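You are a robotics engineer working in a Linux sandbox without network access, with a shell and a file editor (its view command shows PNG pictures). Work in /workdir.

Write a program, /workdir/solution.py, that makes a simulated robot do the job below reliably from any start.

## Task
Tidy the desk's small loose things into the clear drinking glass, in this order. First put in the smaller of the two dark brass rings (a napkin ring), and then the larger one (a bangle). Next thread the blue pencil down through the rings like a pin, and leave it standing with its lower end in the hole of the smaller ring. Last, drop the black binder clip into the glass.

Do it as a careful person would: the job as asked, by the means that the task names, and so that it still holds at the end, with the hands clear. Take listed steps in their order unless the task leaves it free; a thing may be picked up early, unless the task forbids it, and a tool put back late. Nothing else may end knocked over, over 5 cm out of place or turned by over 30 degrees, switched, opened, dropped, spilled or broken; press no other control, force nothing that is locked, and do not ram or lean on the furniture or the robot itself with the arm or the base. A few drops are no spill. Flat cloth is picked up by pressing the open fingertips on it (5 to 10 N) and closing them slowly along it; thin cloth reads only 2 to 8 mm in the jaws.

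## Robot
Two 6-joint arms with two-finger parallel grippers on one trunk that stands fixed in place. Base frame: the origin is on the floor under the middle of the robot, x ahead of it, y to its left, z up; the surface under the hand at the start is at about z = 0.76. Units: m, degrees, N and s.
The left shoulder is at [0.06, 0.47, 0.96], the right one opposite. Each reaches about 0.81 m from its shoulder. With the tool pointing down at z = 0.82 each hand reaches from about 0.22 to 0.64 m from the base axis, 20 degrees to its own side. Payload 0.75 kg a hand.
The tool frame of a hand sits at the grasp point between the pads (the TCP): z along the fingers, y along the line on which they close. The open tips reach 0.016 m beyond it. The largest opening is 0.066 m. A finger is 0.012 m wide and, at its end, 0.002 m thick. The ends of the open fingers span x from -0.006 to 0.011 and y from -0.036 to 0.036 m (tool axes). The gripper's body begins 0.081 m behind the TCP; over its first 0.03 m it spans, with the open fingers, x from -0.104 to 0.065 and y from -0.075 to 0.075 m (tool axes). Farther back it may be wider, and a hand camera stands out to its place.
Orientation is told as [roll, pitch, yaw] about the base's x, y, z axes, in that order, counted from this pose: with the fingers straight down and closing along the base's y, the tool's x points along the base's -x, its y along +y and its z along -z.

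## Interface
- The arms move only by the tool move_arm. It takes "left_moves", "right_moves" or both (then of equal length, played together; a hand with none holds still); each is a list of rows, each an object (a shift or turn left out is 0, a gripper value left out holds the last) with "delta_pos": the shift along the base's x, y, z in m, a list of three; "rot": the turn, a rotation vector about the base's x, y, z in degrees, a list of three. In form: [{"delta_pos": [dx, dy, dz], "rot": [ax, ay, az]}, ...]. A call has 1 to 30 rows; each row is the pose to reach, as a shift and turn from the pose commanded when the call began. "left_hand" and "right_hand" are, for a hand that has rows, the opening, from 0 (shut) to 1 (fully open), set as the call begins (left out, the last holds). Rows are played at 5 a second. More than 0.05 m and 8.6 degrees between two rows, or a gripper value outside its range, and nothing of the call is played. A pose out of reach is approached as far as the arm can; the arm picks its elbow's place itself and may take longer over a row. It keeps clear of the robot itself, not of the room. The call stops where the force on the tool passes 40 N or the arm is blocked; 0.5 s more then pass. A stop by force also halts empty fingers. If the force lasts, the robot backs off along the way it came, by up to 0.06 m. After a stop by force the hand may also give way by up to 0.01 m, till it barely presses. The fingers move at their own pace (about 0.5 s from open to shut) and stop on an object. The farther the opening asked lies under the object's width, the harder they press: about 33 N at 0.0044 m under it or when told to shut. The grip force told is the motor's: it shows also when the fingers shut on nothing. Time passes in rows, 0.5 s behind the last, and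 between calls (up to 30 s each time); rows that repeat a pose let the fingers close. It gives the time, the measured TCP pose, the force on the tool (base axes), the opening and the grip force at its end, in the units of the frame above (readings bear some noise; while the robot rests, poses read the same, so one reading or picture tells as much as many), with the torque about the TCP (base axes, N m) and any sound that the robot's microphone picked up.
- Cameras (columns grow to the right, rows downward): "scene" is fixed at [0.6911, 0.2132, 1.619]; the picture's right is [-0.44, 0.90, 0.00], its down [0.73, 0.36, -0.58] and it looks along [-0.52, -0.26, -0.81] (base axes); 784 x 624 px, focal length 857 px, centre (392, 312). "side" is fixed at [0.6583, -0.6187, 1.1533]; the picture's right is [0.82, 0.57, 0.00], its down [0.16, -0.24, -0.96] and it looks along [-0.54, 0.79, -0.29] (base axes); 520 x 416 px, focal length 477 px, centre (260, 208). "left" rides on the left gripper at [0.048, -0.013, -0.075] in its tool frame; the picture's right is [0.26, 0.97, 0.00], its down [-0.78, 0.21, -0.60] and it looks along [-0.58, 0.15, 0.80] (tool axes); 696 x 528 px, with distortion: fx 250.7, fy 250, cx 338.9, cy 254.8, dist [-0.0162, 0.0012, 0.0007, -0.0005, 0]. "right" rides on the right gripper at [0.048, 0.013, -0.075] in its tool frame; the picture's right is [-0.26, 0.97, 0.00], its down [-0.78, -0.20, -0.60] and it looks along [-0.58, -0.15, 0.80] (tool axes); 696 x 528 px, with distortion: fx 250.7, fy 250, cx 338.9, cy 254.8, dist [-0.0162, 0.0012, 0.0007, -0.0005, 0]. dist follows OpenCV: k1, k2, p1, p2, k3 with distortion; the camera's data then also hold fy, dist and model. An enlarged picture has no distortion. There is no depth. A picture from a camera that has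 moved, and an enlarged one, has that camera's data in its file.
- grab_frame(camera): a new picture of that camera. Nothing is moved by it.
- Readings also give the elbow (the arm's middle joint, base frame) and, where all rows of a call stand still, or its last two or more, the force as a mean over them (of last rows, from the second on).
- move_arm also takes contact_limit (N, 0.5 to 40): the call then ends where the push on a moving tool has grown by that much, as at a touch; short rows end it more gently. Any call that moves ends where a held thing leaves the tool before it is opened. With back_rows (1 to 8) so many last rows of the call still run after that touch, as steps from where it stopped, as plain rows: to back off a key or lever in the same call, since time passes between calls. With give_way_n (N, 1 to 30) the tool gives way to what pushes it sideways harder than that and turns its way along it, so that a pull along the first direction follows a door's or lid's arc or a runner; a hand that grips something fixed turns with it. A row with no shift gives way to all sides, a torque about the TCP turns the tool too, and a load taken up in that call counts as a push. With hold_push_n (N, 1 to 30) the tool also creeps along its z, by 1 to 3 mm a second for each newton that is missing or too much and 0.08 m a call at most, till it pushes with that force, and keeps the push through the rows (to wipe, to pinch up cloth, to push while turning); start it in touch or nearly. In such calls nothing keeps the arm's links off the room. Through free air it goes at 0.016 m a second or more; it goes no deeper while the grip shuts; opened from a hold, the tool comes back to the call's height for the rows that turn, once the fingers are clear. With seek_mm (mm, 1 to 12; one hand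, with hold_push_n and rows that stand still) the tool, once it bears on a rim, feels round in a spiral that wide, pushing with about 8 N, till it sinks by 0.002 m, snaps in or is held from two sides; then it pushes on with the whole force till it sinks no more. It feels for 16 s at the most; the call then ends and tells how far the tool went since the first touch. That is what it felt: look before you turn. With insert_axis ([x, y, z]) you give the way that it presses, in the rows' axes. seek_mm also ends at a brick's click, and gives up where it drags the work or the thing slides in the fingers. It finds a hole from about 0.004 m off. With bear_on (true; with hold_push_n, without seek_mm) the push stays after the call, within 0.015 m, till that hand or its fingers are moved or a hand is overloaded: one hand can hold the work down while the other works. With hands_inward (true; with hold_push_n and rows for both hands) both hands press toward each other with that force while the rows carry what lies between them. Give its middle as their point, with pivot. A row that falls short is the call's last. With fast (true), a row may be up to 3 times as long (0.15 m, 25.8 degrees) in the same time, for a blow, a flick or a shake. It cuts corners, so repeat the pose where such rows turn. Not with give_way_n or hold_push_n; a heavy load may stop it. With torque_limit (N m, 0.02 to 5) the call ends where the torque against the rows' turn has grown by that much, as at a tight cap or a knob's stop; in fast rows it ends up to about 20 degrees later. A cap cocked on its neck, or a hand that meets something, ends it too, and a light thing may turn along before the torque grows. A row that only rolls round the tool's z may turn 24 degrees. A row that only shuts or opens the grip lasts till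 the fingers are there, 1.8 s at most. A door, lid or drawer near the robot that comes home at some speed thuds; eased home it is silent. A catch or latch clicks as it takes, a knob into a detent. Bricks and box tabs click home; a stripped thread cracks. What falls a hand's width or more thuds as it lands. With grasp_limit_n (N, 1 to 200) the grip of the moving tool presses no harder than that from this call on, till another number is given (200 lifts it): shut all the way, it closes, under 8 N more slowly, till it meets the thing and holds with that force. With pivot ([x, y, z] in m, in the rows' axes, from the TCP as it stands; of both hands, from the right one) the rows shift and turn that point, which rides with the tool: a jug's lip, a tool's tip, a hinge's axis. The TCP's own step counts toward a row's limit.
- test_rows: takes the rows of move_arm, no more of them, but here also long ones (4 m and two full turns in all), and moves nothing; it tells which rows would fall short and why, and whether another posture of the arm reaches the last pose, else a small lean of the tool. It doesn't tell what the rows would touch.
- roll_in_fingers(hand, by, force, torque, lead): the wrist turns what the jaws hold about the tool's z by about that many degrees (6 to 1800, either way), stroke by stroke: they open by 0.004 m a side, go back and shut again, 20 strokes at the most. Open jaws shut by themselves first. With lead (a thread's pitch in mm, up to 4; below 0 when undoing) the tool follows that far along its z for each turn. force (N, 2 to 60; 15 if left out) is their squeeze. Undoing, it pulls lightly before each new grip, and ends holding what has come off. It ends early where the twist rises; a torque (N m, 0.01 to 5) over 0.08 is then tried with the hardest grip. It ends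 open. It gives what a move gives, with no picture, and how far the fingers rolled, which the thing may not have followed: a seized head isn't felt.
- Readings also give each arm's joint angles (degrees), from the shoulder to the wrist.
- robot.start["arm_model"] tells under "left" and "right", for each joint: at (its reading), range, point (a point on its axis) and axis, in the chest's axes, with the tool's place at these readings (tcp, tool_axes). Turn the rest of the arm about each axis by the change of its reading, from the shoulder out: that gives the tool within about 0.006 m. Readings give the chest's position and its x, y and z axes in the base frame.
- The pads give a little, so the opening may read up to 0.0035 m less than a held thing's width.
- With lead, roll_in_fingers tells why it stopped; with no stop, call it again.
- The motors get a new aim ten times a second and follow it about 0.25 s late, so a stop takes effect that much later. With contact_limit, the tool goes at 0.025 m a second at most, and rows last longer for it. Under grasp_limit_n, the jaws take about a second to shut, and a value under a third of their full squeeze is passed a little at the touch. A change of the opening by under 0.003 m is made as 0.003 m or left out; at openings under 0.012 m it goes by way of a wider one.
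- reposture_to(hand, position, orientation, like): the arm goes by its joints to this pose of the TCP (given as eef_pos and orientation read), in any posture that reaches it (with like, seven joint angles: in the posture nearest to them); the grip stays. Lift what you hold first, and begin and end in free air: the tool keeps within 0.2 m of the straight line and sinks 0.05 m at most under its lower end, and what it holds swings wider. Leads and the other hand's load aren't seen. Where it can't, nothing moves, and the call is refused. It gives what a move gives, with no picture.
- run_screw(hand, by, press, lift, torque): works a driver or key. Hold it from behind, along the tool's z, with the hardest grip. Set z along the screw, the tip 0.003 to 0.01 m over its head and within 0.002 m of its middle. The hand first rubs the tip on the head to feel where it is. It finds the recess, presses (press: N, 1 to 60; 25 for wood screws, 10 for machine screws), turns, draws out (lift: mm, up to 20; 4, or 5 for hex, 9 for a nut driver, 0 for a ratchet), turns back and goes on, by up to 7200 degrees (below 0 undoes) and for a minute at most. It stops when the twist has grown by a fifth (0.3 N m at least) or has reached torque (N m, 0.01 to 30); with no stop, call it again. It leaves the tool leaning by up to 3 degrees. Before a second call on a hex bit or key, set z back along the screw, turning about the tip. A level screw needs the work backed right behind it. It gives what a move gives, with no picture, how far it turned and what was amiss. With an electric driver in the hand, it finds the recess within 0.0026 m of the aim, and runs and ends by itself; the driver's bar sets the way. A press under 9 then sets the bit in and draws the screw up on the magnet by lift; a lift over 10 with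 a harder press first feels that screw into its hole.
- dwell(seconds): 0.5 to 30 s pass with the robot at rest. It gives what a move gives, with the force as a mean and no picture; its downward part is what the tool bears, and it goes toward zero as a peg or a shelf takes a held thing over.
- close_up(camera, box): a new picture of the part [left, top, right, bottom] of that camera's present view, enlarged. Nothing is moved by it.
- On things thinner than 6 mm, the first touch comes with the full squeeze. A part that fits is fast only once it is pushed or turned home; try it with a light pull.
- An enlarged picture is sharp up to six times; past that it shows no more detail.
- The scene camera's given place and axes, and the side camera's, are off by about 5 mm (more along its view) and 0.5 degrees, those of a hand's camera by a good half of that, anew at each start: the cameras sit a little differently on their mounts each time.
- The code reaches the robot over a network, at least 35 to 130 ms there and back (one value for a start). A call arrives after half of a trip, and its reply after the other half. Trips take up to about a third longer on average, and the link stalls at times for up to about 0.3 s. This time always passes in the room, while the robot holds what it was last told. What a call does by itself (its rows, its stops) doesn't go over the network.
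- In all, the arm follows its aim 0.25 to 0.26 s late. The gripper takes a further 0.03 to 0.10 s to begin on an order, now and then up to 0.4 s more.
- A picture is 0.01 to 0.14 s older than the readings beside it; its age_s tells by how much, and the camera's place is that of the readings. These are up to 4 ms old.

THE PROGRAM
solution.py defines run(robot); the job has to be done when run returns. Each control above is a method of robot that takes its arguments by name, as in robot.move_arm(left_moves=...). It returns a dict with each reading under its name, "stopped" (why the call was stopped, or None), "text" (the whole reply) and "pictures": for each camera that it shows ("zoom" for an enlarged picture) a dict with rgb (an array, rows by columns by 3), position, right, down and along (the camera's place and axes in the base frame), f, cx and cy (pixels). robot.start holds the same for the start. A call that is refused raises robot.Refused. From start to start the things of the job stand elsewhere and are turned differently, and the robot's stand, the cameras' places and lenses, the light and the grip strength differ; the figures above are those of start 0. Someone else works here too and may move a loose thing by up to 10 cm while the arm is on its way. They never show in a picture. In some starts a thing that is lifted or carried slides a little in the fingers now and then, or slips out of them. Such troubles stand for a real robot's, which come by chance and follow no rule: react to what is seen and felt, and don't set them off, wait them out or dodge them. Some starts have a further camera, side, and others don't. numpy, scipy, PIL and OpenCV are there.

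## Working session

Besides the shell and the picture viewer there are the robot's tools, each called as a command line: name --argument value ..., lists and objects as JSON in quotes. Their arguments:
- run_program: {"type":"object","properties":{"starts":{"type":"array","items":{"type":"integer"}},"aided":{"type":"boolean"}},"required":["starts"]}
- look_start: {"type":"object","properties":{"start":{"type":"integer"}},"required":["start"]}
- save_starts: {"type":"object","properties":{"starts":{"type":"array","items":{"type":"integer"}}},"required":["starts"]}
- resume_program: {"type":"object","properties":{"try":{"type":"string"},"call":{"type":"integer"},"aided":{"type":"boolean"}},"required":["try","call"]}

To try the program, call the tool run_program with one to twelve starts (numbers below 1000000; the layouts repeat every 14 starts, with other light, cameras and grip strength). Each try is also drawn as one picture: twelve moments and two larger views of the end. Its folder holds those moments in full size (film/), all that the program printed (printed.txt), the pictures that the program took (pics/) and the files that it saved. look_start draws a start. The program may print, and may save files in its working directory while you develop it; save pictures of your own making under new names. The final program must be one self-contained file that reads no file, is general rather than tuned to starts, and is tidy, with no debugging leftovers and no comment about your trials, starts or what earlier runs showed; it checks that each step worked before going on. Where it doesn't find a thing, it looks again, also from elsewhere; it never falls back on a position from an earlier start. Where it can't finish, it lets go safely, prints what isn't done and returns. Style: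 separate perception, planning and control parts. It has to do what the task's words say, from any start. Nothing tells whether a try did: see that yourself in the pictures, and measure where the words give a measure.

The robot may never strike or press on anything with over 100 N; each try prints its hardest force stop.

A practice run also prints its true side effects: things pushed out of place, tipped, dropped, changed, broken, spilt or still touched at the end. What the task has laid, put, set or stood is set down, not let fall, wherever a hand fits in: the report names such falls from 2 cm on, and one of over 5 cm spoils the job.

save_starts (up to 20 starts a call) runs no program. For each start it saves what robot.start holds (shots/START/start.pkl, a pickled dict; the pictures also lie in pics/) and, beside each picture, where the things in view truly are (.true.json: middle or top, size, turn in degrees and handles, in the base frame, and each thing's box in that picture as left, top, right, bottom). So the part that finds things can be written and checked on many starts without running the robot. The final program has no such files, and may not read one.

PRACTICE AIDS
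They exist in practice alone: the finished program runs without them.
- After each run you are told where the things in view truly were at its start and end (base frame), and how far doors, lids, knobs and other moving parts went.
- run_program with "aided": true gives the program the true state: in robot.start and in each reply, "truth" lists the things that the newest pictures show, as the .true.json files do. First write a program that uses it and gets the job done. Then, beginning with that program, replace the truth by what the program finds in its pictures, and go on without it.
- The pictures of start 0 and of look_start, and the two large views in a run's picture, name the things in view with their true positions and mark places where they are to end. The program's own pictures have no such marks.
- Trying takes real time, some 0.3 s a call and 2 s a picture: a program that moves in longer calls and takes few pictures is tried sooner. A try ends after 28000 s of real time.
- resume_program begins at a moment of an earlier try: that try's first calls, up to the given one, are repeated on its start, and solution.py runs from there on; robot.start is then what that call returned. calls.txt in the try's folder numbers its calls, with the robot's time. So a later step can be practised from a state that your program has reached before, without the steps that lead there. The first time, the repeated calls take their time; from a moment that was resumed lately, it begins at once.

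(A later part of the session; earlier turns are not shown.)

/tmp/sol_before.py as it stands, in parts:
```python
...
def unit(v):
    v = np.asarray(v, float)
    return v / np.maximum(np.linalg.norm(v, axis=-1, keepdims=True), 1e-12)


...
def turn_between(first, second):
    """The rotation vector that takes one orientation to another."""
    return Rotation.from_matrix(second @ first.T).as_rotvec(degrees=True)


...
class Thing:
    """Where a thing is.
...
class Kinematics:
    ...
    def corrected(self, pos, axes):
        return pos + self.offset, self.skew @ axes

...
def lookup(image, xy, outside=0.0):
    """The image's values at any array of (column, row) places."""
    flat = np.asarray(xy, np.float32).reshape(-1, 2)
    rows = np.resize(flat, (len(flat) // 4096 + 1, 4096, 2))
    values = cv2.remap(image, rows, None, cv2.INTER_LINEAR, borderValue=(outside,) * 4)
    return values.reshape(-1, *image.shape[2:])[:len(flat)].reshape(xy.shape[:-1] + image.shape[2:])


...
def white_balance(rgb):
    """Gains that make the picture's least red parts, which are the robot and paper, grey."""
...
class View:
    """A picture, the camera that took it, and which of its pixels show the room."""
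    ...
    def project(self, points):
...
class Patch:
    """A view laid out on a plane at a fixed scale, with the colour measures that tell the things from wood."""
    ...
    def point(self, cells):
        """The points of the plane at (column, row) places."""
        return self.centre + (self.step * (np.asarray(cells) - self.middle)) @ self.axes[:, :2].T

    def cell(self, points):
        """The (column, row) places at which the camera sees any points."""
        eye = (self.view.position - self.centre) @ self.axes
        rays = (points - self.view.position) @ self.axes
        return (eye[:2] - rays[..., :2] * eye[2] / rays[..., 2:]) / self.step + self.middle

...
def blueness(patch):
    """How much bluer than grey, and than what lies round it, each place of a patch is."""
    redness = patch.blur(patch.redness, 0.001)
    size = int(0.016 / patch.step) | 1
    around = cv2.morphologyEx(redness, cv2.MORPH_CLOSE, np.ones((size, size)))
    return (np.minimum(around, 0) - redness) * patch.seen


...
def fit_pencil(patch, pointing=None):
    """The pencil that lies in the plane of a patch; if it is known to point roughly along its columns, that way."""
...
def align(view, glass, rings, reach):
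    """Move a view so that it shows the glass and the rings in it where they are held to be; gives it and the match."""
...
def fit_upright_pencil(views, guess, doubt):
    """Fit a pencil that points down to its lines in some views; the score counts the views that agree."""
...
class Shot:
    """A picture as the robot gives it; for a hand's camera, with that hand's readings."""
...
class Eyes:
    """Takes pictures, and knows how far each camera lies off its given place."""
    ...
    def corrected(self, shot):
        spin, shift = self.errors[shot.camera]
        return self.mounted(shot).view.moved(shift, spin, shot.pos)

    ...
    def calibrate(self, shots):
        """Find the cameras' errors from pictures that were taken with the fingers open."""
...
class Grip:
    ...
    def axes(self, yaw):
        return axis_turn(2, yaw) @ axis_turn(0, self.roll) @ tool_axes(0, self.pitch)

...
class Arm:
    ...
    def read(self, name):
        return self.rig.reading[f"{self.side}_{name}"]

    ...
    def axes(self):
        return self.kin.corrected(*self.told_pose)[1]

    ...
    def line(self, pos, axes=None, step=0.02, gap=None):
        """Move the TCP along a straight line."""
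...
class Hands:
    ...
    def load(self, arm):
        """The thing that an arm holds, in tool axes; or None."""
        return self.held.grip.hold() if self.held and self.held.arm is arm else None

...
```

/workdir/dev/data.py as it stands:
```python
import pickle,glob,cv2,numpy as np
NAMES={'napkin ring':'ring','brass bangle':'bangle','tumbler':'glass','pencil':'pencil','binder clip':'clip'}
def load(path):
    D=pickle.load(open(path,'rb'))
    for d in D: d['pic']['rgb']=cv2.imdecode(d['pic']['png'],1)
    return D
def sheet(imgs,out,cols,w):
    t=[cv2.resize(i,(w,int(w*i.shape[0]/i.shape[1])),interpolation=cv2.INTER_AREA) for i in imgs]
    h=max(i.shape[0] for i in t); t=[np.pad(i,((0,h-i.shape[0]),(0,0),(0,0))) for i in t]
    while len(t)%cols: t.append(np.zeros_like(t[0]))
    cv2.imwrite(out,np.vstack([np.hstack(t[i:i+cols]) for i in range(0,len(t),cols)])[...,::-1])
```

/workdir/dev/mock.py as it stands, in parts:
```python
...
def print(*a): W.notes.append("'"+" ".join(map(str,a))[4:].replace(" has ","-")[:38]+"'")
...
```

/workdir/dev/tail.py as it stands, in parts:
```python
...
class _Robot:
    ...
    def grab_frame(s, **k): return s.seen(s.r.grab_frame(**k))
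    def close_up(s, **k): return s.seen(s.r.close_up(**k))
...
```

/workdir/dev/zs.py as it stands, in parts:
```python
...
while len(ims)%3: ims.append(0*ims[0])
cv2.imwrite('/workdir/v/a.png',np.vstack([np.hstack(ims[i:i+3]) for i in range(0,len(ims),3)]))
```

```bash
cd /workdir && cat src/00_base.py | head -150; ls shots | head -3; cat runs/042_start78/pics/194_zoom.json; echo; cat runs/042_start78/pics/004_left.json
```

```text
"""Put two brass rings, a pencil and a binder clip into a drinking glass.

The parts of this file: geometry, perception, planning, control, and the job itself.
Lengths are in metres and angles in degrees, in the robot's base frame.
"""
import copy
from dataclasses import dataclass, field, replace
from functools import partial

import cv2
import numpy as np
from scipy import ndimage
from scipy.optimize import least_squares
from scipy.spatial import cKDTree
from scipy.spatial.transform import Rotation

# ======================================================================================
# Geometry
# ======================================================================================

UP = np.array([0.0, 0.0, 1.0])
LEVEL = np.array([1.0, 1.0, 0.0])
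TOOL_DOWN = np.diag([-1.0, 1.0, -1.0])
DESK_Z = 0.76

FULL_GAP = 0.066
TIP = np.array([0.0025, 0.0, 0.016])

RING, BANGLE, PENCIL, CLIP, GLASS = "napkin ring", "bangle", "pencil", "binder clip", "glass"
RADIUS = {RING: 0.0196, BANGLE: 0.0294, GLASS: 0.0387}
TUBE = 0.006
RIM_Z = DESK_Z + 0.092
FLOOR_Z = DESK_Z + 0.012
PENCIL_LENGTH = 0.172
PENCIL_BLUE = (0.016, 0.150)
REST_Z = {RING: DESK_Z + TUBE, BANGLE: DESK_Z + TUBE, PENCIL: DESK_Z + 0.004, CLIP: DESK_Z + 0.006,
          GLASS: RIM_Z - 0.001}


def unit(v):
    v = np.asarray(v, float)
    return v / np.maximum(np.linalg.norm(v, axis=-1, keepdims=True), 1e-12)


def norm(v):
    return float(np.linalg.norm(v))


def turn(rotvec):
    """The rotation matrix of a rotation vector."""
    return Rotation.from_rotvec(np.asarray(rotvec, float), degrees=True).as_matrix()


def turn_between(first, second):
    """The rotation vector that takes one orientation to another."""
    return Rotation.from_matrix(second @ first.T).as_rotvec(degrees=True)


def heading(azimuth):
    """The level unit vector of an azimuth."""
    a = np.radians(azimuth)
    return np.stack([np.cos(a), np.sin(a), np.zeros_like(a)], axis=-1)


def azimuth_of(v):
    return float(np.degrees(np.arctan2(v[1], v[0])))


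def angle_between(a, b):
    return float(np.degrees(np.arccos(np.clip(unit(a) @ unit(b), -1, 1))))


def at_height(point, z):
    return point * LEVEL + np.multiply.outer(z, UP)


def aimed(axes, way, wanted):
    """Tool axes, turned as little as need be for a direction in them to lie along a direction in the room."""
    now = axes @ way
    angle = np.degrees(np.arccos(np.clip(now @ wanted, -1, 1)))
    return turn(unit(np.cross(now, wanted)) * angle[..., None]) @ axes


def axis_turn(axis, angle):
    """Rotation matrices about a base axis (0, 1 or 2), for one angle or an array of them."""
    a = np.radians(np.asarray(angle, float))
    i, j = (axis + 1) % 3, (axis + 2) % 3
    m = np.zeros(a.shape + (3, 3))
    m[..., axis, axis] = 1
    m[..., i, i] = m[..., j, j] = np.cos(a)
    m[..., j, i] = np.sin(a)
    m[..., i, j] = -np.sin(a)
    return m


def tool_axes(yaw, pitch):
    """The tool's axes with its camera facing an azimuth, and its fingers raised that way from straight down."""
    return axis_turn(2, yaw) @ axis_turn(1, -np.asarray(pitch, float)) @ TOOL_DOWN


def finger_edge(back, gap, x_side, y_side, outer=True):
    """Points on one long edge of a finger, so far back from its tip, in tool axes."""
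    wide = 0.005 + 0.26 * np.minimum(back, 0.07)
    thick = 0.0035 + (0.33 if x_side else 0.44) * np.minimum(back, 0.055) if outer else 0.06 * back
    return np.stack([TIP[0] + x_side * wide, y_side * (gap / 2 + thick), TIP[2] - back], axis=-1)


def circle(radius, count):
    return radius * heading(np.arange(count) * 360.0 / count)


def tipped(tilts):
    """The rotation matrices of level rotation vectors, which are given as rows of (x, y)."""
    return turn(np.column_stack([tilts, np.zeros(len(tilts))]))


@dataclass
class Thing:
    """Where a thing is.

    The point is the centre of a ring, of the glass's rim or of the clip's body, or the pencil's tip.
    The way is a ring's axis, the way the pencil points, or the way the clip's handles point.
    """
    kind: str
    point: np.ndarray
    way: np.ndarray = field(default_factory=UP.copy)
    score: float = 0.0

    def placed(self, pos, axes):
        """A thing given in tool axes, in the room."""
        return replace(self, point=pos + axes @ self.point, way=axes @ self.way)

    def held(self, pos, axes):
        """A thing given in the room, in tool axes."""
        return replace(self, point=(self.point - pos) @ axes, way=self.way @ axes)

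    def frame(self):
        """Axes whose third is the thing's way."""
        first = unit(np.cross([0.3, 0.95, 0.1], self.way))
        return np.column_stack([first, np.cross(self.way, first), self.way])

    def spine(self):
        """The centres of a chain of balls that fills the thing, and the balls' radius."""
        if self.kind == PENCIL:
            return self.point - np.linspace(0, PENCIL_LENGTH, 18)[:, None] * self.way, 0.005
        if self.kind == CLIP:
            return self.point + np.linspace(0, 0.032, 4)[:, None] * self.way, 0.015
        return self.point + circle(RADIUS[self.kind], 16) @ self.frame().T, TUBE

    def middle(self):
0
1
10
{"position": [0.4522, -0.1777, 1.0312], "right": [-0.947, 0.1928, 0.2571], "down": [0.2764, 0.0812, 0.9576], "along": [0.1637, 0.9779, -0.1301], "f": 442.9, "cx": 287.0, "cy": 405.8, "age_s": 0.082}
{"position": [0.2615, 0.1864, 1.1139], "right": [-0.2554, 0.9668, 0.0055], "down": [0.7776, 0.202, 0.5953], "along": [0.5746, 0.1563, -0.8034], "f": 250.7, "cx": 338.9, "cy": 254.8, "fy": 250.0, "dist": [-0.0162, 0.0012, 0.0007, -0.0005, 0], "model": "radial", "age_s": 0.076}
```

```bash
cd /workdir && cat > dev/rep.py <<'E'
"""offline replay of the pictures of a final-build run"""
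import sys,glob,json,cv2,types,numpy as np
src=''.join(open(f).read() for f in sorted(glob.glob('/workdir/src/*.py')))
S=types.ModuleType('S'); sys.modules['S']=S; exec(compile(src,'sol','exec'),S.__dict__)
np.set_printoptions(precision=4,suppress=True,linewidth=170)
def mount(side):
    s=1 if side=='left' else -1
    a=np.radians(15); 
    r=S.unit([0.2588*s,0.9659,0]); al=S.unit([-0.58,0.1554*s,0.80]); al=S.unit(al-(al@r)*r)
    return np.array([0.048,-0.013*s,-0.075]),np.column_stack([r,np.cross(al,r),al])
class Run:
    def __init__(s,run):
        s.d=f'/workdir/runs/{run}/pics/'
        s.files={int(f.split('/')[-1][:3]):f for f in sorted(glob.glob(s.d+'*.png')) if not f.split('/')[-1].startswith('000')}
        e=s.eyes=S.Eyes.__new__(S.Eyes)
        first={c:s.pic(s.d+f'000_{c}.png') for c in ('scene','left','right')}
        e.gains={c:S.white_balance(p['rgb']) for c,p in first.items()}
        e.mounts={c:np.zeros(3) for c in ('left','right')}; e.errors={c:(np.eye(3),np.zeros(3)) for c in first}
        e.rig=types.SimpleNamespace(arms={c:types.SimpleNamespace(kin=types.SimpleNamespace()) for c in ('left','right')})
        e.first=[s.wrap(c,p) for c,p in first.items()]
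        shots=e.first+[s.shot(n) for n in (3,4,5,8,9,10)]
        s.things=e.calibrate(shots); s.shots=shots
    def pic(s,f):
        p=json.load(open(f[:-3]+'json')); p['rgb']=cv2.imread(f)[...,::-1].copy(); return p
    def wrap(s,cam,p,gap=0.066):
        v=S.View(p,s.eyes.gains[cam])
        if cam=='scene': return S.Shot(cam,v,v.position)
        o,R=mount(cam); A=v.axes@R.T
        return S.Shot(cam,v,v.position-A@o,A,gap)
    def shot(s,n,cam=None,gap=0.066):
        f=s.files[n]; p=s.pic(f); c=f.split('_')[-1][:-4]
        if c=='zoom': c='scene' if p['position'][2]>1.3 else cam
        return s.wrap(c,p,gap)
    def view(s,n,cam=None,gap=0.066): return s.eyes.corrected(s.shot(n,cam,gap))
E
cat > dev/t40.py <<'E'
from rep import *
r=Run('042_start78'); print({k:v.point for k,v in r.things.items()})
glass=r.things[S.GLASS]
ring=S.Thing(S.RING,glass.point*S.LEVEL+[-0.003,0,0.778])
sv,m=S.align(r.view(193),glass,[ring],0.02); print('scene',m)
for n in (194,197,201,209,212,216,270,272,275):
    if n in (209,270): sv,m=S.align(r.view(n-1),glass,[ring],0.02); print('scene',m)
    v0=r.view(n,'right'); v,m=S.align(v0,glass,[ring],0.035)
    print(n,'match %.2f'%m,'shift',1000*(v.position-v0.position),'tilt',S.turn_between(v0.axes,v.axes),'eye',v0.position)
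E
cd dev && python t40.py
```

```text
{'glass': array([0.4537, 0.0995, 0.851 ]), 'binder clip': array([ 0.4482, -0.0126,  0.766 ]), 'napkin ring': array([ 0.2387, -0.0511,  0.766 ]), 'bangle': array([ 0.3714, -0.1161,  0.766 ]), 'pencil': array([0.24  , 0.2183, 0.764 ])}
scene 0.5059509553165011
194 match 0.48 shift [-2.0902  6.9936 -9.3678] tilt [-0.48  2.8  -0.  ] eye [ 0.4544 -0.1768  1.0361]
197 match 0.48 shift [ 4.2448  4.9981 -3.1086] tilt [-0.48  2.    0.  ] eye [ 0.4536 -0.1349  1.0143]
201 match 0.45 shift [-3.8715  4.2451 -7.0469] tilt [-0.48  2.32  0.  ] eye [ 0.3792 -0.1701  1.0382]
scene 0.523132869833374
209 match 0.48 shift [-0.8565  4.5124 -8.7805] tilt [-0.32  3.12  0.  ] eye [ 0.4545 -0.1761  1.0355]
212 match 0.48 shift [ 5.0127  2.8655 -6.0221] tilt [ 0.    2.32 -0.  ] eye [ 0.4533 -0.1352  1.0134]
216 match 0.44 shift [-4.4289  4.1312 -7.3098] tilt [-0.48  2.32  0.  ] eye [ 0.3808 -0.1704  1.0388]
scene 0.5309568773254395
270 match 0.49 shift [ -1.8486   6.4521 -10.19  ] tilt [-0.32  2.8   0.  ] eye [ 0.4545 -0.1767  1.0366]
272 match 0.48 shift [ 1.698   4.0337 -7.9874] tilt [0.  2.8 0. ] eye [ 0.4556 -0.1342  1.0102]
275 match 0.46 shift [ 8.7576  2.2839 -3.4117] tilt [ 0.    2.32 -0.  ] eye [ 0.3892 -0.1357  1.0857]
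```

```bash
cd /workdir/dev && cat > t41.py <<'E'
from rep import *
r=Run('042_start78')
glass=r.things[S.GLASS]
ring=S.Thing(S.RING,glass.point*S.LEVEL+[-0.003,0,0.778])
V={n:S.align(r.view(n,'right'),glass,[ring],0.035)[0] for n in (193,194,197,201,208,209,212,216,269,270,272,275)}
g=S.Thing(S.PENCIL,np.array([0.455,0.105,0.912]),S.unit([0,-0.2,-1]))
g=S.fit_upright_pencil([V[269],V[275]],g,0.015); g=S.fit_upright_pencil([V[269],V[275]],g,0.015); print(g)
ims=[]
for n,view in V.items():
    middle=g.point-0.08*g.way
    facing=S.unit(np.cross(g.way,middle-view.position)); axes=np.column_stack([facing,g.way,np.cross(facing,g.way)])
    p=S.Patch(view,middle,(0.09,0.13),0.0008,axes)
    seen=S.fit_pencil(p,g.way); b=S.blueness(p)
    print(n,[(t.point,t.way,round(t.score,2)) for t in seen],'max blue %.2f'%b.max(), 'n',(b>max(.12,.35*b.max())).sum()*p.step**2)
    cells=np.stack(np.meshgrid(*[np.arange(2*k+1) for k in p.middle]),-1)
    rgb=S.lookup(view.rgb,view.project(p.point(cells))).clip(0,255).astype(np.uint8)[...,::-1]
    bb=cv2.cvtColor((np.clip(b/0.5,0,1)*255).astype(np.uint8),cv2.COLOR_GRAY2BGR)
    for t in seen:
        a,c=p.cell(t.point),p.cell(t.point-0.17*t.way); cv2.line(bb,tuple(a.astype(int).tolist()),tuple(c.astype(int).tolist()),(0,0,255),1)
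    im=np.hstack([rgb,bb]).copy(); cv2.putText(im,str(n),(4,18),0,0.6,(0,255,255),2); ims.append(im)
for a in ((193,194),(193,194,197),(193,194,197,201),(208,209),(208,209,212,216),(269,270),(269,270,272),(269,270,272,275)):
    print(a,S.fit_upright_pencil([V[n] for n in a],g,0.015))
cv2.imwrite('/workdir/v/a.png',np.vstack([np.hstack(ims[i:i+4]) for i in range(0,12,4)]))
E
python t41.py
```

```text
Thing(kind='pencil', point=array([0.4752, 0.1131, 0.8991]), way=array([ 0.1089, -0.1711, -0.9792]), score=2.0)
193 [(array([0.4772, 0.1094, 0.88  ]), array([ 0.1098, -0.1689, -0.9795]), 0.89)] max blue 0.61 n 0.00073216
194 [] max blue 0.08 n 0.0
197 [] max blue 0.08 n 0.0
201 [] max blue 0.19 n 5.952e-05
208 [(array([0.4763, 0.1106, 0.8875]), array([ 0.106 , -0.1783, -0.9783]), 0.88)] max blue 0.60 n 0.0007104
209 [] max blue 0.08 n 0.0
212 [] max blue 0.07 n 0.0
216 [(array([0.4734, 0.1125, 0.8913]), array([ 0.0991, -0.1684, -0.9807]), 0.23)] max blue 0.19 n 8.064e-05
269 [(array([0.4753, 0.1128, 0.8978]), array([ 0.1087, -0.1715, -0.9792]), 0.86)] max blue 0.63 n 0.00071168
270 [] max blue 0.10 n 0.0
272 [] max blue 0.10 n 0.0
275 [(array([0.4813, 0.1035, 0.844 ]), array([ 0.1088, -0.1711, -0.9792]), 0.31)] max blue 0.25 n 0.00035456
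(193, 194) Thing(kind='pencil', point=array([0.4822, 0.1096, 0.897 ]), way=array([ 0.1098, -0.1689, -0.9795]), score=1.0)
(193, 194, 197) Thing(kind='pencil', point=array([0.4822, 0.1096, 0.897 ]), way=array([ 0.1098, -0.1689, -0.9795]), score=1.0)
(193, 194, 197, 201) Thing(kind='pencil', point=array([0.4822, 0.1096, 0.897 ]), way=array([ 0.1098, -0.1689, -0.9795]), score=1.0)
(208, 209) Thing(kind='pencil', point=array([0.4793, 0.1107, 0.8978]), way=array([ 0.106 , -0.1781, -0.9783]), score=1.0)
(208, 209, 212, 216) Thing(kind='pencil', point=array([0.4741, 0.1113, 0.886 ]), way=array([ 0.0991, -0.1755, -0.9795]), score=2.0)
(269, 270) Thing(kind='pencil', point=array([0.4756, 0.1129, 0.8989]), way=array([ 0.1087, -0.1715, -0.9792]), score=1.0)
(269, 270, 272) Thing(kind='pencil', point=array([0.4756, 0.1129, 0.8989]), way=array([ 0.1087, -0.1715, -0.9792]), score=1.0)
(269, 270, 272, 275) Thing(kind='pencil', point=array([0.4753, 0.1129, 0.8981]), way=array([ 0.1088, -0.1716, -0.9791]), score=2.0)
```

View /workdir/v/a.png

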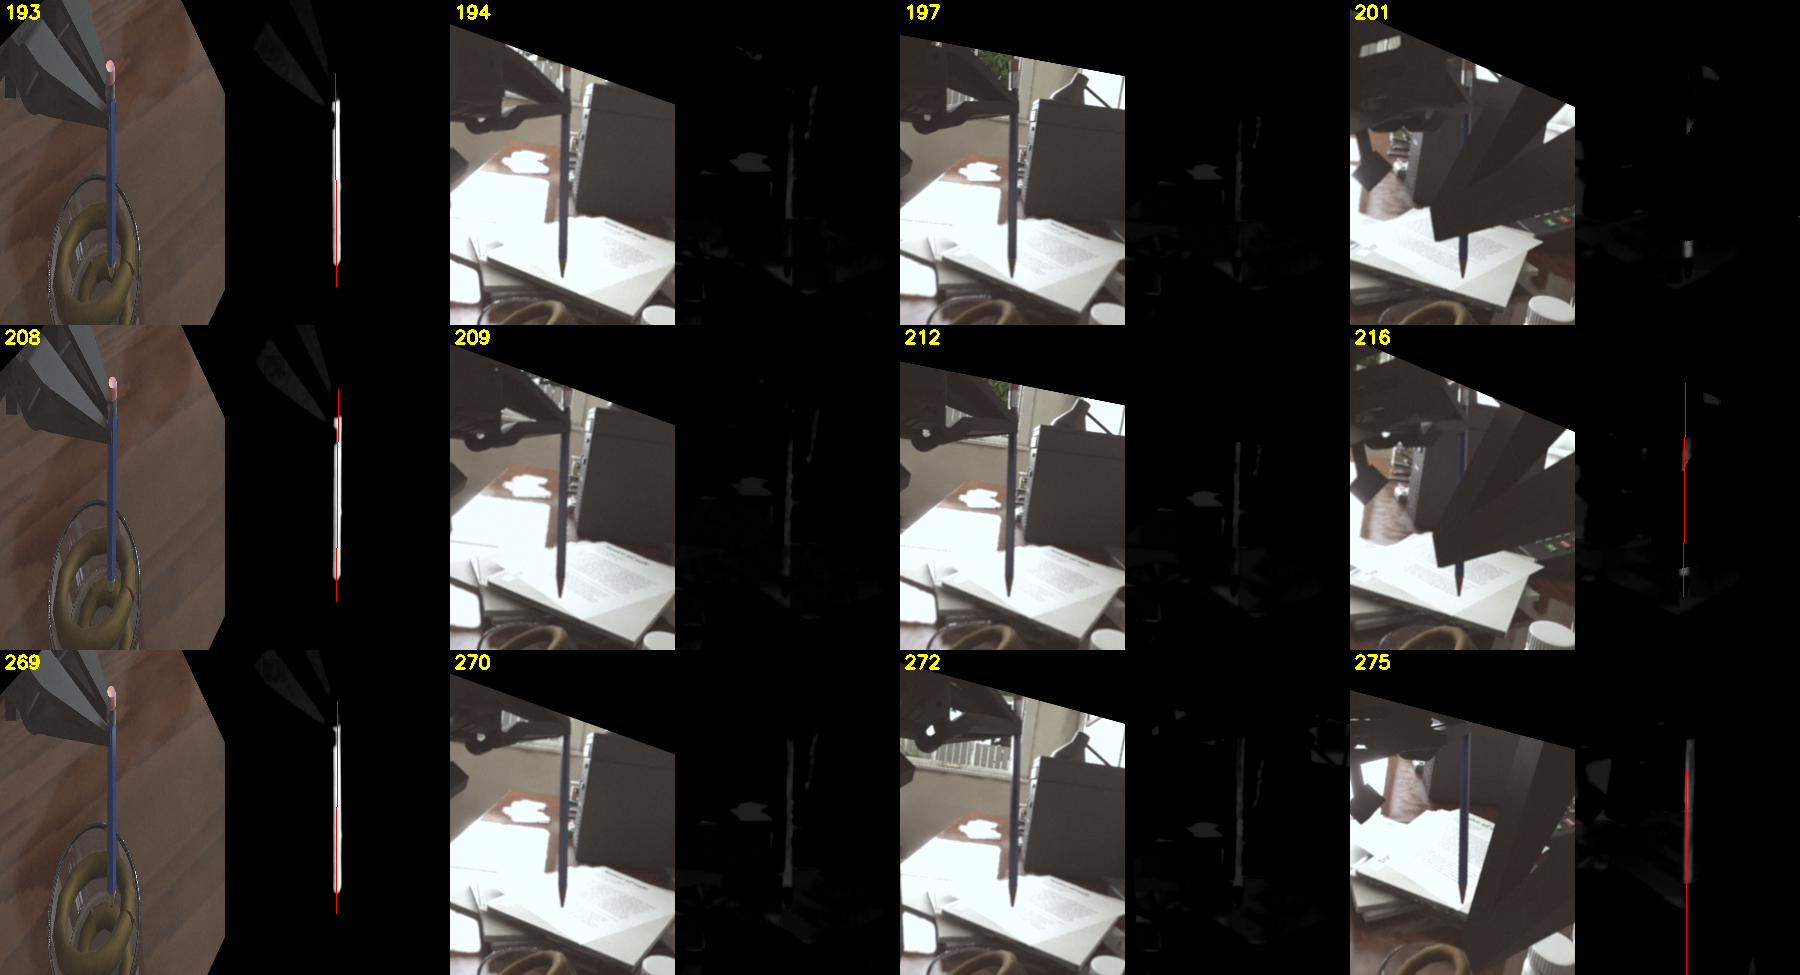

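```bash
cd /workdir && cp solution.py bak/solution_run042.py && cat > solution.py <<'E'
import numpy as np, cv2
def show(r, tag):
    print(tag, r['clock'], r['right_eef_pos'], r['right_orientation'], 'F', r['right_wrist_force'], 'gap', r['right_finger_gap'], 'q', r['right_joint angles'], r.get('stopped'))
def run(robot):
    show(robot.start, 'start')
    r = robot.grab_frame(camera='right')
    for cam in ('side', 'scene'):
        try:
            p = robot.grab_frame(camera=cam)['pictures'][cam]
            d = np.array([0.512, -0.068, 0.79]) - p['position']
            u = p['cx'] + p['f'] * (d @ p['right']) / (d @ p['along']); v = p['cy'] + p['f'] * (d @ p['down']) / (d @ p['along'])
            robot.close_up(camera=cam, box=[int(u - 70), int(v - 70), int(u + 70), int(v + 42)])
        except Exception as e:
            print(cam, e)
    show(robot.dwell(seconds=0.5), 'dwell')
E
```

```text
(no output)
```

resume_program --try "042_start75" --call 190 --aided true

```text
start 75: the program ran to its end; ended at 289 s after 6 calls; force stops 0; side effects: none; picture: runs/043_start75/film.png
truly, at the start (base frame, m): napkin ring middle [0.394, -0.091, 0.766], turned -115.0 degrees; tumbler middle [0.43, 0.0, 0.806], turned -90.0 degrees; brass bangle middle [0.506, -0.208, 0.766], turned 36.0 degrees; pencil middle [0.392, 0.098, 0.764], turned -30.0 degrees; binder clip middle [0.512, -0.068, 0.768], turned 87.0 degrees; lid middle [0.675, 0.03, 0.844], turned -90.0 degrees; lid middle [0.64, -0.03, 0.799], turned -90.0 degrees; balm jar middle [0.64, -0.03, 0.781], turned -90.0 degrees; vitamin bottle middle [0.675, 0.03, 0.804], turned -90.0 degrees; stapled report middle [0.6, 0.32, 0.773], turned -70.0 degrees; file folder middle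 [0.61, 0.326, 0.781], turned 14.0 degrees
truly, at the end (base frame, m): napkin ring middle [0.429, -0.003, 0.778], turned -8.0 degrees; tumbler middle [0.429, 0.0, 0.806], turned -89.0 degrees; brass bangle middle [0.43, 0.0, 0.833], turned -35.0 degrees; pencil middle [0.414, 0.024, 0.847], turned -62.0 degrees; binder clip middle [0.512, -0.068, 0.768], turned 87.0 degrees; balm jar middle [0.64, -0.03, 0.781], turned -90.0 degrees; lid middle [0.64, -0.03, 0.799], turned -90.0 degrees; usb stick middle [0.64, -0.2, 0.764], turned -20.0 degrees; vitamin bottle middle [0.675, 0.03, 0.804], turned -90.0 degrees; lid middle [0.675, 0.03, 0.844], turned -90.0 degrees; glasses case middle [0.75, -0.03, 0.78], turned -80.0 degrees; ink bottle middle [0.77, 0.09, 0.821], turned -90.0 degrees; lid middle [0.77, 0.09, 0.879], turned -90.0 degrees; stapled manual middle [0.525, -0.41, 0.763], turned -82.0 degrees; monitor middle [0.8, -0.215, 0.975], turned -88.0 degrees; letter middle [0.51, -0.445, 0.787], its own corners [[0.373, -0.368, 0.79], [0.401, -0.555, 0.77], [0.647, -0.522, 0.789], [0.618, -0.335, 0.766]], 100% lying open
truly, parts that move: keyboard enter key slides from 0 (shut) to 3 (open) mm: -0 at the start, -0 to -0 on the way, -0 at the end; keyboard print key slides from 0 (shut) to 3 (open) mm: -0 at the start, -0 to -0 on the way, -0 at the end
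start 287.0 [0.5238, -0.0616, 0.7822] [-12.2, 0.6, -177.9] F [-2.7, -3.7, 7.1] gap 0.0499 q [38.3, 64.3, 0.0, 37.0, 9.9, 71.1, -146.4] None
dwell 289.0 [0.5239, -0.0616, 0.7822] [-12.2, 0.6, -177.9] F [-3.4, -3.1, 7.6] gap 0.0499 q [38.3, 64.3, 0.0, 37.0, 9.9, 71.1, -146.4] None
```

```bash
cd /workdir && ls runs/043_start75/pics | grep png | tail -8; python - <<'E'
import cv2,glob,numpy as np
fs=[f for f in sorted(glob.glob('runs/043_start75/pics/*.png')) if '000_' not in f][-5:]
ims=[]
for f in fs:
    im=cv2.imread(f).astype(float); im=np.clip(im*100/np.median(im),0,255).astype(np.uint8); k=520/im.shape[1]; im=cv2.resize(im,None,fx=k,fy=k)
    o=np.zeros((430,520,3),np.uint8); o[:min(430,im.shape[0])]=im[:430]; cv2.putText(o,f.split('/')[-1],(4,18),0,0.6,(0,255,255),2); ims.append(o)
while len(ims)%3: ims.append(0*ims[0])
cv2.imwrite('v/a.png',np.vstack([np.hstack(ims[i:i+3]) for i in range(0,len(ims),3)]))
E
sed -n 150,260p src/00_base.py
```

```text
220_right.png
221_side.png
222_zoom.png
223_scene.png
224_zoom.png
    def middle(self):
        return self.point - (self.kind == PENCIL) * PENCIL_LENGTH / 2 * self.way

    def apart(self, other):
        """How far the parts of a thing on the desk lie from where they do in another sighting, at most."""
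        return float(np.linalg.norm((self.spine()[0] - other.spine()[0])[:, :2], axis=1).max())

    def distance(self, points):
        """How far some points are from the thing's surface."""
        centres, radius = self.spine()
        along = (points - self.point) @ self.way
        out = np.linalg.norm(points - self.point - along[..., None] * self.way, axis=-1)
        if self.kind in RADIUS:
            return np.hypot(out - RADIUS[self.kind], along) - radius
        ends = (centres - self.point) @ self.way
        return np.hypot(out, along - np.clip(along, ends.min(), ends.max())) - radius


class Kinematics:
    """One arm: waist, shoulder, elbow, forearm roll, wrist pitch and wrist roll.

    The hand truly lies a little off its readings: turned by the skew, and shifted by the offset.
    """

    JOINTS = [0, 1, 3, 4, 5, 6]
    FLANGE = np.array([[0.0, 0.0, 1.0], [0.0, 1.0, 0.0], [-1.0, 0.0, 0.0]])

    def __init__(self, model, chest):
        points = np.array(model["point"])
        shoulder, elbow, wrist = points[1], points[3], points[5]
        self.shoulder = shoulder + np.round(chest, 3)
        self.upper = norm(elbow - shoulder)
        self.fore = norm(wrist - elbow)
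        self.hand = norm(np.array(model["tcp"]) - wrist)
        self.crank = angle_between(elbow - shoulder, UP) - model["at"][1]
        spin = np.sign(model["axis"][0][2])
        self.signs = np.array([spin, 1, 1, spin, 1, spin])
        self.limits = np.sort(np.array(model["range"])[self.JOINTS] * self.signs[:, None])
        self.skew, self.offset = np.eye(3), np.zeros(3)

    def from_reading(self, angles):
        return np.array(angles)[self.JOINTS] * self.signs

    def chain(self, q):
        """Elbow, wrist, TCP and tool axes for joint angles, as the robot reckons them."""
        q = np.asarray(q, float)
        waist = axis_turn(2, q[..., 0])
        elbow = self.shoulder + self.upper * (waist @ axis_turn(1, q[..., 1] + self.crank))[..., 2]
        fore = waist @ axis_turn(1, q[..., 1] + q[..., 2] - 90)
        wrist = elbow + self.fore * fore[..., 0]
        axes = fore @ axis_turn(0, q[..., 3]) @ axis_turn(1, q[..., 4]) @ axis_turn(0, q[..., 5]) @ self.FLANGE
        return elbow, wrist, wrist + self.hand * axes[..., 2], axes

    def corrected(self, pos, axes):
        return pos + self.offset, self.skew @ axes

    def pose(self, q):
        return self.corrected(*self.chain(q)[2:])

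    def to_wrist(self, pos, axes):
        return pos - self.offset - self.hand * axes[..., 2] @ self.skew - self.shoulder

    def stretch(self, pos, axes):
        """The wrist's distance from the shoulder, as a share of the most that it can be."""
        return np.linalg.norm(self.to_wrist(pos, axes), axis=-1) / (self.upper + self.fore)

    def within_reach(self, pos, axes):
        """The place nearest to a given one, at its height, that the arm reaches with ease."""
        w = self.to_wrist(pos, axes)
        most = np.sqrt(np.maximum((0.97 * (self.upper + self.fore)) ** 2 - w[..., 2] ** 2, 0.04))
        return pos - unit(w * LEVEL) * np.maximum(np.hypot(w[..., 0], w[..., 1]) - most, 0)[..., None]

    def joints(self, pos, axes):
        """Joint angles for a pose, with the elbow up and the wrist bent down; the arm is straight if out of reach."""
        w = self.to_wrist(pos, axes)
        d = np.clip(np.linalg.norm(w, axis=-1), 0.05, 0.9995 * (self.upper + self.fore))
        lift = np.degrees(np.arccos((self.upper ** 2 + d ** 2 - self.fore ** 2) / (2 * self.upper * d)))
        inner = np.degrees(np.arccos((self.upper ** 2 + self.fore ** 2 - d ** 2) / (2 * self.upper * self.fore)))
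        waist = np.degrees(np.arctan2(w[..., 1], w[..., 0]))
        shoulder = np.degrees(np.arctan2(np.hypot(w[..., 0], w[..., 1]), w[..., 2])) - lift - self.crank
        elbow = 180 - inner + self.crank
        fore = axis_turn(2, waist) @ axis_turn(1, shoulder + elbow - 90)
        m = np.swapaxes(fore, -1, -2) @ self.skew.T @ axes @ self.FLANGE.T
        wrist = np.degrees([np.arctan2(m[..., 1, 0], -m[..., 2, 0]), np.arccos(np.clip(m[..., 0, 0], -1, 1)),
                            np.arctan2(m[..., 0, 1], m[..., 0, 2])])
        return np.stack([waist, shoulder, elbow, *wrist], axis=-1)

    def jacobian(self, q):
        """Shift of the TCP and turn of the tool per degree of each joint."""
        pos, axes = self.pose(q)
        moved, turned = self.pose(q + 0.01 * np.eye(6))
        spins = Rotation.from_matrix(turned @ axes.T).as_rotvec(degrees=True)
        return (moved - pos).T / 0.01, spins.T / 0.01
```

View /workdir/v/a.png

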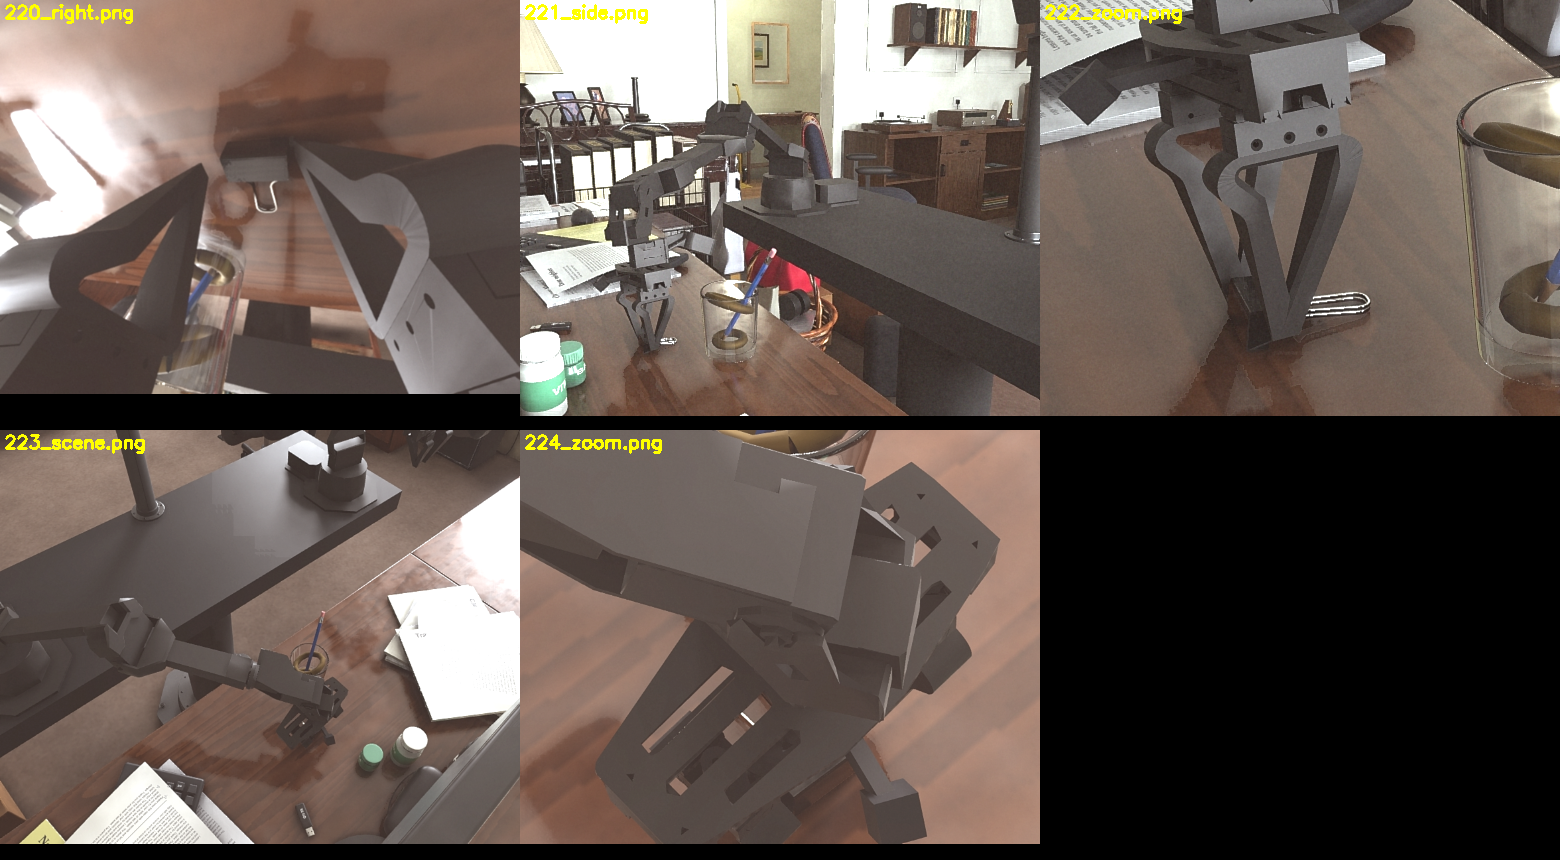

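```bash
cd /workdir && cp bak/solution_run042.py solution.py && cat dev/heldlib.py; echo ------; cat dev/t30.py | head -50; ls -la dev/held.pkl
```

```text
exec(open('/workdir/dev/rec.py').read().split("if __name__")[0])
import re
_st=shotset(0); CAM={}
for side in('left','right'):
    p=_st['pictures'][side]; CAM[side]=axes_of(_st,side).T@np.column_stack([p['right'],p['down'],p['along']])
def cases():
    for c in pickle.load(open('/workdir/dev/held.pkl','rb')):
        r=c['rec']; v=View.__new__(View); v.__dict__.update(r['view']); c['raw']=cv2.imdecode(v.rgb,1); v.rgb=c['raw']*r['gains']; v.clear=np.ones(v.rgb.shape[:2],np.float32)
        m=re.search(r'p(-?\d+) r(-?\d+) b([\d.]+)',c['grip']); g=Grip(c['kind'],float(m[1]),float(m[2]),float(m[3]))
        axes=v.axes@CAM[r['cam']].T; pos=np.array(c['held'][:3])-axes@g.hold().point
        hide_fingers(v,pos,axes,0.012)
        c.update(view=v,pos=pos,axes=axes,g=g,guess=g.hold().placed(pos,axes),truth=r['truth'])
        yield c
------
exec(open('/workdir/dev/heldlib.py').read())
CORNERS=12; CORNER_RADIUS={RING:0.02,BANGLE:0.03}
def polygon(kind):
    corners=circle(CORNER_RADIUS[kind],CORNERS); sides=np.roll(corners,-1,axis=0)-corners
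    return np.vstack([corners+s*sides for s in (0.1,0.37,0.63,0.9)]), np.tile(unit(sides),(4,1))
def fit_held(view,guess):
    patch=Patch(view,guess.point,0.062,0.0004,sight_frame(view,guess.point)); brass=patch.blur(patch.brass,0.0006)
    points,tangents=polygon(guess.kind); frame=guess.frame()
    def frames(rows): return frame@tipped(rows[:,3:5])@axis_turn(2,rows[:,5])
    def score(rows,w=0.001):
        f=np.swapaxes(frames(rows),1,2)
        cells=across(patch,guess.point+rows[:,None,:3]+points@f,tangents@f,[-TUBE-w,-TUBE+w,TUBE-w,TUBE+w])
        values,seen=lookup(brass,cells),lookup(patch.seen,cells)>0.99
        steps=soft(np.concatenate([values[1]-values[0],values[2]-values[3]],axis=-1),0.2)
        return share(steps,np.concatenate([seen[0]&seen[1],seen[2]&seen[3]],axis=-1),0.5)-0.01*((rows[:,:3]/0.004)**2).sum(1)-0.01*((rows[:,3:5]/8)**2).sum(1)
    s=np.arange(-2,3)*0.0025; t=np.arange(-2,3)*6.
    b,_=climb(partial(score,w=0.002),grid(s,s,s,t,t,[0]),[0.001,0.001,0.001,3,3,0],((1,1,1,1,1,0),))
    res=[]
    for ph in (0,7.5,15,22.5):
        x=b+[0,0,0,0,0,ph]
        for k in (1,1,0.6,0.4,0.4,0.25):
            x,val=climb(score,x[None],k*np.array([0.001,0.001,0.001,2,2,3.]),(1,))
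        res.append((val,x))
    val,x=max(res,key=lambda r:r[0]); f=frames(x[None])[0]
    return Thing(guess.kind,guess.point+x[:3],f[:,2],val),f[:,0],val-min(r[0] for r in res),guess.point+x[:3]+points@f.T
if __name__=='__main__':
    ims=[]; last=None; E=[]
    for c in cases():
        if c['kind']!=(BANGLE if sys.argv[1]=='b' else RING): continue
        t0=time.time(); t,corner,margin,pts=fit_held(c['view'],c['guess']); dt=time.time()-t0
        tr=c['truth']['brass bangle' if c['kind']==BANGLE else 'napkin ring']; tg=c['truth']['tumbler']
        y=np.radians(tr[1]); bx=np.array([np.cos(y),np.sin(y),0]); bx[2]=-(bx@t.way)/t.way[2]; bx=unit(bx)
        dph=(np.degrees(np.arctan2(np.cross(bx,corner)@t.way,bx@corner))+15)%30-15
        h=t.held(c['pos'],c['axes']); d=1000*(h.point-c['g'].hold().point)
        true=np.array(tr[0])-[*tg[0][:2],0.851]
        e0=e1=np.full(3,np.nan)
        if c['glass']: e0=1000*(c['guess'].point-c['glass'][:3]-true); e1=1000*(t.point-c['glass'][:3]-true)
        E.append([*e0,*e1,dph,angle_between(t.way,UP)-tr[2],angle_between(c['guess'].way,UP)-tr[2],true[2]])
        if len(sys.argv)>2: print(('\n'+c['run'][2:].replace('_start','/')+' ') if c['run']!=last else '',f"| s{t.score:.2f} ph{dph:3.0f} t{angle_between(t.way,UP)-tr[2]:2.0f} {d.round().astype(int)}",end=''); last=c['run']
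        if len(ims)<0: pass
    E=np.array(E); print('\ntime',dt)
    for name,m in(('all',E[:,-1]>-1),('low',E[:,-1]<0.041)):
        print(name,m.sum(),'mean',np.nanmean(E[m],0).round(1),'\n sd',np.nanstd(E[m],0).round(1),'\n max',np.nanmax(abs(E[m]),0).round(1))
-rw-r--r-- 1 agent agent 90278421 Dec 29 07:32 dev/held.pkl
```

```bash
cd /workdir && cat dev/rec.py; sed -n 70,100p dev/tail.py; for d in runs/0[234]*; do echo -n "$(basename $d):$(ls $d | grep -c 'pkl\|log.txt'):$(ls $d/pics 2>/dev/null | wc -l) "; done; echo; grep -n "upright\|pic \|align" runs/039_start70/log.txt | sed -n 28,60p; df -h /workdir | tail -1
```

```text
exec(open('/workdir/dev/env.py').read())
def rec(run):
    R=pickle.load(open(glob.glob(f'/workdir/runs/{run}*/rec.pkl')[0],'rb'))
    for r in R:
        v=View.__new__(View); v.__dict__.update(r['view']); r['raw']=cv2.imdecode(v.rgb,1); v.rgb=r['raw']*r['gains']; v.clear=cv2.imdecode(v.clear,0).astype(np.float32); r['view']=v
        r['things']={k:Thing(k,*x) for k,x in r['things'].items()}
    return R
def crop(r,centre=None,half=0.08,draw=(),size=400,gain=1.0):
    v=r['view']; c=r['things'][GLASS].point if centre is None else centre
    p=v.project(c); h=half/v.grain(c)*(1.0 if r['cam'] in('scene','side') else 1.15); k=size/2/h
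    im=cv2.warpAffine(np.clip(r['raw']*gain,0,255).astype(np.uint8),np.array([[k,0,size/2-k*p[0]],[0,k,size/2-k*p[1]]]),(size,size),flags=cv2.INTER_CUBIC)
    for t in draw:
        for q in v.project(t.spine()[0] if isinstance(t,Thing) else t): cv2.circle(im,tuple(((q-p)*k+size/2).round().astype(int).tolist()),1,(0,255,0),-1)
    return im
if __name__=='__main__':
    R=rec(sys.argv[1]); ims=[]
    for i in map(int,sys.argv[2:]):
        r=R[i]; im=r['raw'].copy() if r['cam']!='scene' else crop(r,half=0.12,size=528); im=np.clip(im*1.4,0,255).astype(np.uint8); cv2.putText(im,f"{i} {r['cam']}",(5,22),0,0.8,(255,255,0),2); ims.append(im)
    sheet(ims,'/workdir/v/a.png',min(len(ims),3),520)
    def move_arm(s, **k):
        s.n += 1; r = s.r.move_arm(**k)
        if r['stopped']: _say('STOPPED call', s.n, r['stopped'])
        odd = [l for l in r['text'].split('\n') if l and not l.startswith(('left_', 'right_', 'clock', 'chest', 'truth', 'truly'))]
        if odd and odd != s.odd: _say('TEXT', str(odd)[:300])
        s.odd = odd
        return r
    def grab_frame(s, **k): return s.seen(s.r.grab_frame(**k))
    def close_up(s, **k): return s.seen(s.r.close_up(**k))
    def seen(s, r):
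        s.n += 1
        for t in r.get('truth') or []:
            if t['name'] in _KIND:
                new = (t['centre'], t['yaw'], t['tilt'])
                if _truth.get(t['name']) != new: _say('  TRUE', t['name'], *new)
                _truth[t['name']] = new
            elif 'centre' in t:
                old = _others.setdefault(t['name'], [])
                if all(norm(np.subtract(t['centre'], c)) > 0.0015 for c in old):
                    if old and _job[0] and getattr(_job[0], 'room', None): _say('  OTHER', t['name'], t['centre'], t.get('tilt'))
                    old.append(t['centre'])
        return r
_init = Job.__init__
def _newinit(self, robot):
    self.rig = Rig(robot); self.room = None; _job[0] = self; _init(self, robot)
Job.__init__ = _newinit
_run = run
def run(robot):
    t0 = time.process_time()
    try: _run(_Robot(robot))
    except Exception: _say(traceback.format_exc()); _print(traceback.format_exc()[-600:])
020_start0:2:0 020_start1:2:0 021_start0:2:0 021_start4:2:0 022_start0:2:0 022_start4:2:0 023_start0:2:0 023_start2:2:0 023_start3:2:0 023_start4:2:0 023_start5:2:0 023_start6:2:0 024_start21:2:0 024_start22:1:0 024_start23:2:0 024_start24:2:0 024_start25:2:0 024_start26:1:0 025_start27:2:0 025_start28:2:0 025_start29:2:0 025_start30:2:0 025_start31:1:0 025_start32:1:0 025_start33:2:0 025_start34:1:0 025_start35:1:0 025_start36:2:0 025_start37:2:0 025_start38:1:0 026_start39:2:0 026_start40:2:0 026_start41:2:0 026_start42:2:0 026_start43:2:0 026_start44:2:0 027_start40:2:2 028_start40:2:124 029_start45:2:164 029_start46:2:176 029_start47:2:160 029_start48:2:156 029_start49:2:178 029_start50:2:244 030_start51:2:112 030_start52:2:128 030_start53:2:138 030_start54:2:122 030_start55:2:126 030_start56:2:116 031_start57:0:130 031_start58:0:174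 031_start59:0:490 031_start60:0:130 031_start61:0:126 031_start62:0:134 032_start58:0:8 033_start58:0:4 034_start63:0:120 034_start64:0:116 034_start65:0:130 034_start66:0:128 034_start67:0:142 034_start68:0:132 035_start61:2:122 035_start65:2:122 035_start67:2:120 036_start67:0:4 037_start39:2:120 037_start42:2:136 037_start46:2:132 037_start53:2:120 037_start65:2:120 037_start67:2:150 038_start65:0:20 038_start67:0:20 039_start69:0:124 039_start70:0:114 039_start71:0:130 039_start72:0:180 039_start73:0:140 039_start74:0:154 040_start71:0:2 041_start73:0:2 042_start75:0:136 042_start76:0:206 042_start77:0:128 042_start78:0:150 042_start79:0:120 042_start80:0:112 043_start75:0:10 
/dev/vda        252G  5.4G   76G   7% /grep: runs/039_start70/log.txt: No such file or directory
```

```bash
cd /workdir && grep -n "upright\|pic \|align" runs/037_start42/log.txt | sed -n 30,52p | cut -c1-220; cat dev/env.py | head -30
```

```text
195: 204.7   pic 24 left call 132
196: 204.7 align 0.57 shift [-4.4 -3.1 -1.7] tilt [-0.3  1.2  0. ] grain 0.57
204: 212.1   pic 25 scene call 135
212: 225.9   pic 26 left call 138
214: 227.4   pic 27 left call 140
216: 227.4   pic 28 scene call 141
261: 266.0   pic 29 scene call 173
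269: 277.9   pic 30 left call 176
272: 279.2   pic 31 left call 178
274: 279.2   pic 32 scene call 179
304: 310.0   pic 33 scene call 200
305: 310.0 align 0.54 shift [-1.8 -0.7 -2.1] tilt [-0.8  1.2  0. ] grain 0.48
306: 310.0   pic 34 right call 201
307: 310.0 align 0.42 shift [ 3.7  1.1 -2.5] tilt [-1.2  2.   0. ] grain 0.85
308: 310.0 fit_upright_pencil [<pencil [0.3944 0.01   0.9108] [-0.    0.02 -1.  ] s0.00> 0.0150] -> <pencil [0.4013 0.0178 0.9057] [-0.01  0.06 -1.  ] s2.00> 
314: 315.3   pic 35 scene call 205
315: 315.3 align 0.54 shift [ 1.8  3.  -7.3] tilt [ 0.8  1.2 -0. ] grain 0.41
317: 315.3   pic 36 right call 206
318: 315.3 align 0.44 shift [ 2.7  1.8 -2. ] tilt [0.  2.9 0. ] grain 0.64
319: 315.3 fit_upright_pencil [<pencil [0.3945 0.011  0.8735] [ 0.    0.01 -1.  ] s2.00> 0.0040] -> <pencil [0.3967 0.0108 0.8717] [-0.01  0.03 -1.  ] s2.00> 
322: 318.9   pic 37 scene call 209
323: 318.9 align 0.55 shift [-2.  -0.8 -2.2] tilt [-0.5  1.2 -0. ] grain 0.40
324: 318.9   pic 38 right call 210
import sys,glob,time; sys.path.insert(0,'/workdir/dev')
from data import *
for _f in sorted(glob.glob('/workdir/src/[0-4]*.py')): exec(compile(open(_f).read(),_f,'exec'))
np.set_printoptions(precision=4,suppress=True,linewidth=200)
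def shotset(s):
    d=pickle.load(open(f'/workdir/shots/{s}/start.pkl','rb')); return d
def axes_of(d,side): return Rotation.from_euler('xyz',d[side+'_orientation'],degrees=True).as_matrix()@TOOL_DOWN
KIND={'napkin ring':RING,'brass bangle':BANGLE,'tumbler':GLASS,'pencil':PENCIL,'binder clip':CLIP}
def true_thing(t):
    k=KIND[t['name']]; c=np.array(t['centre'])
    if k==PENCIL: w=heading(t['yaw']); return Thing(k,c+w*0.086,w)
    if k==CLIP: w=heading(t['yaw']+90); return Thing(k,at_height(c-w*0.0155,REST_Z[k]),w)
    return Thing(k,at_height(c,REST_Z[k]))
def views_of(path):
    """calibrated views of a collection run"""
    D=load(path); gains={d['cam']:white_balance(d['pic']['rgb']) for d in D if d['tag']=='start'}
    mount={}
    for side in('left','right'):
        mount[side]=fit_mount([Shot(side,View(d['pic'],gains[side]),d['tcp'],d['axes'],d['gap']) for d in D if d['cam']==side and d['tag'] in('start','near','far')])
    for d in D:
        v=View(d['pic'],gains[d['cam']])
        if d['cam'] in mount: v=v.moved(d['axes']@mount[d['cam']]); hide_fingers(v,d['tcp'],d['axes'],d['gap'])
        d['view']=v; d['true']={KIND[t['name']]:true_thing(t) for t in d['truth'] or [] if t['name'] in KIND}
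    return D
class FakeRobot:
    def __init__(s,start): s.start=start
def offline(s):
    """rig, eyes and room from a collection run"""
    D=load(f'/workdir/runs/012_start{s}/data.pkl'); st=shotset(s%20)
    st['pictures']={d['cam']:d['pic'] for d in D if d['tag']=='start'}
```

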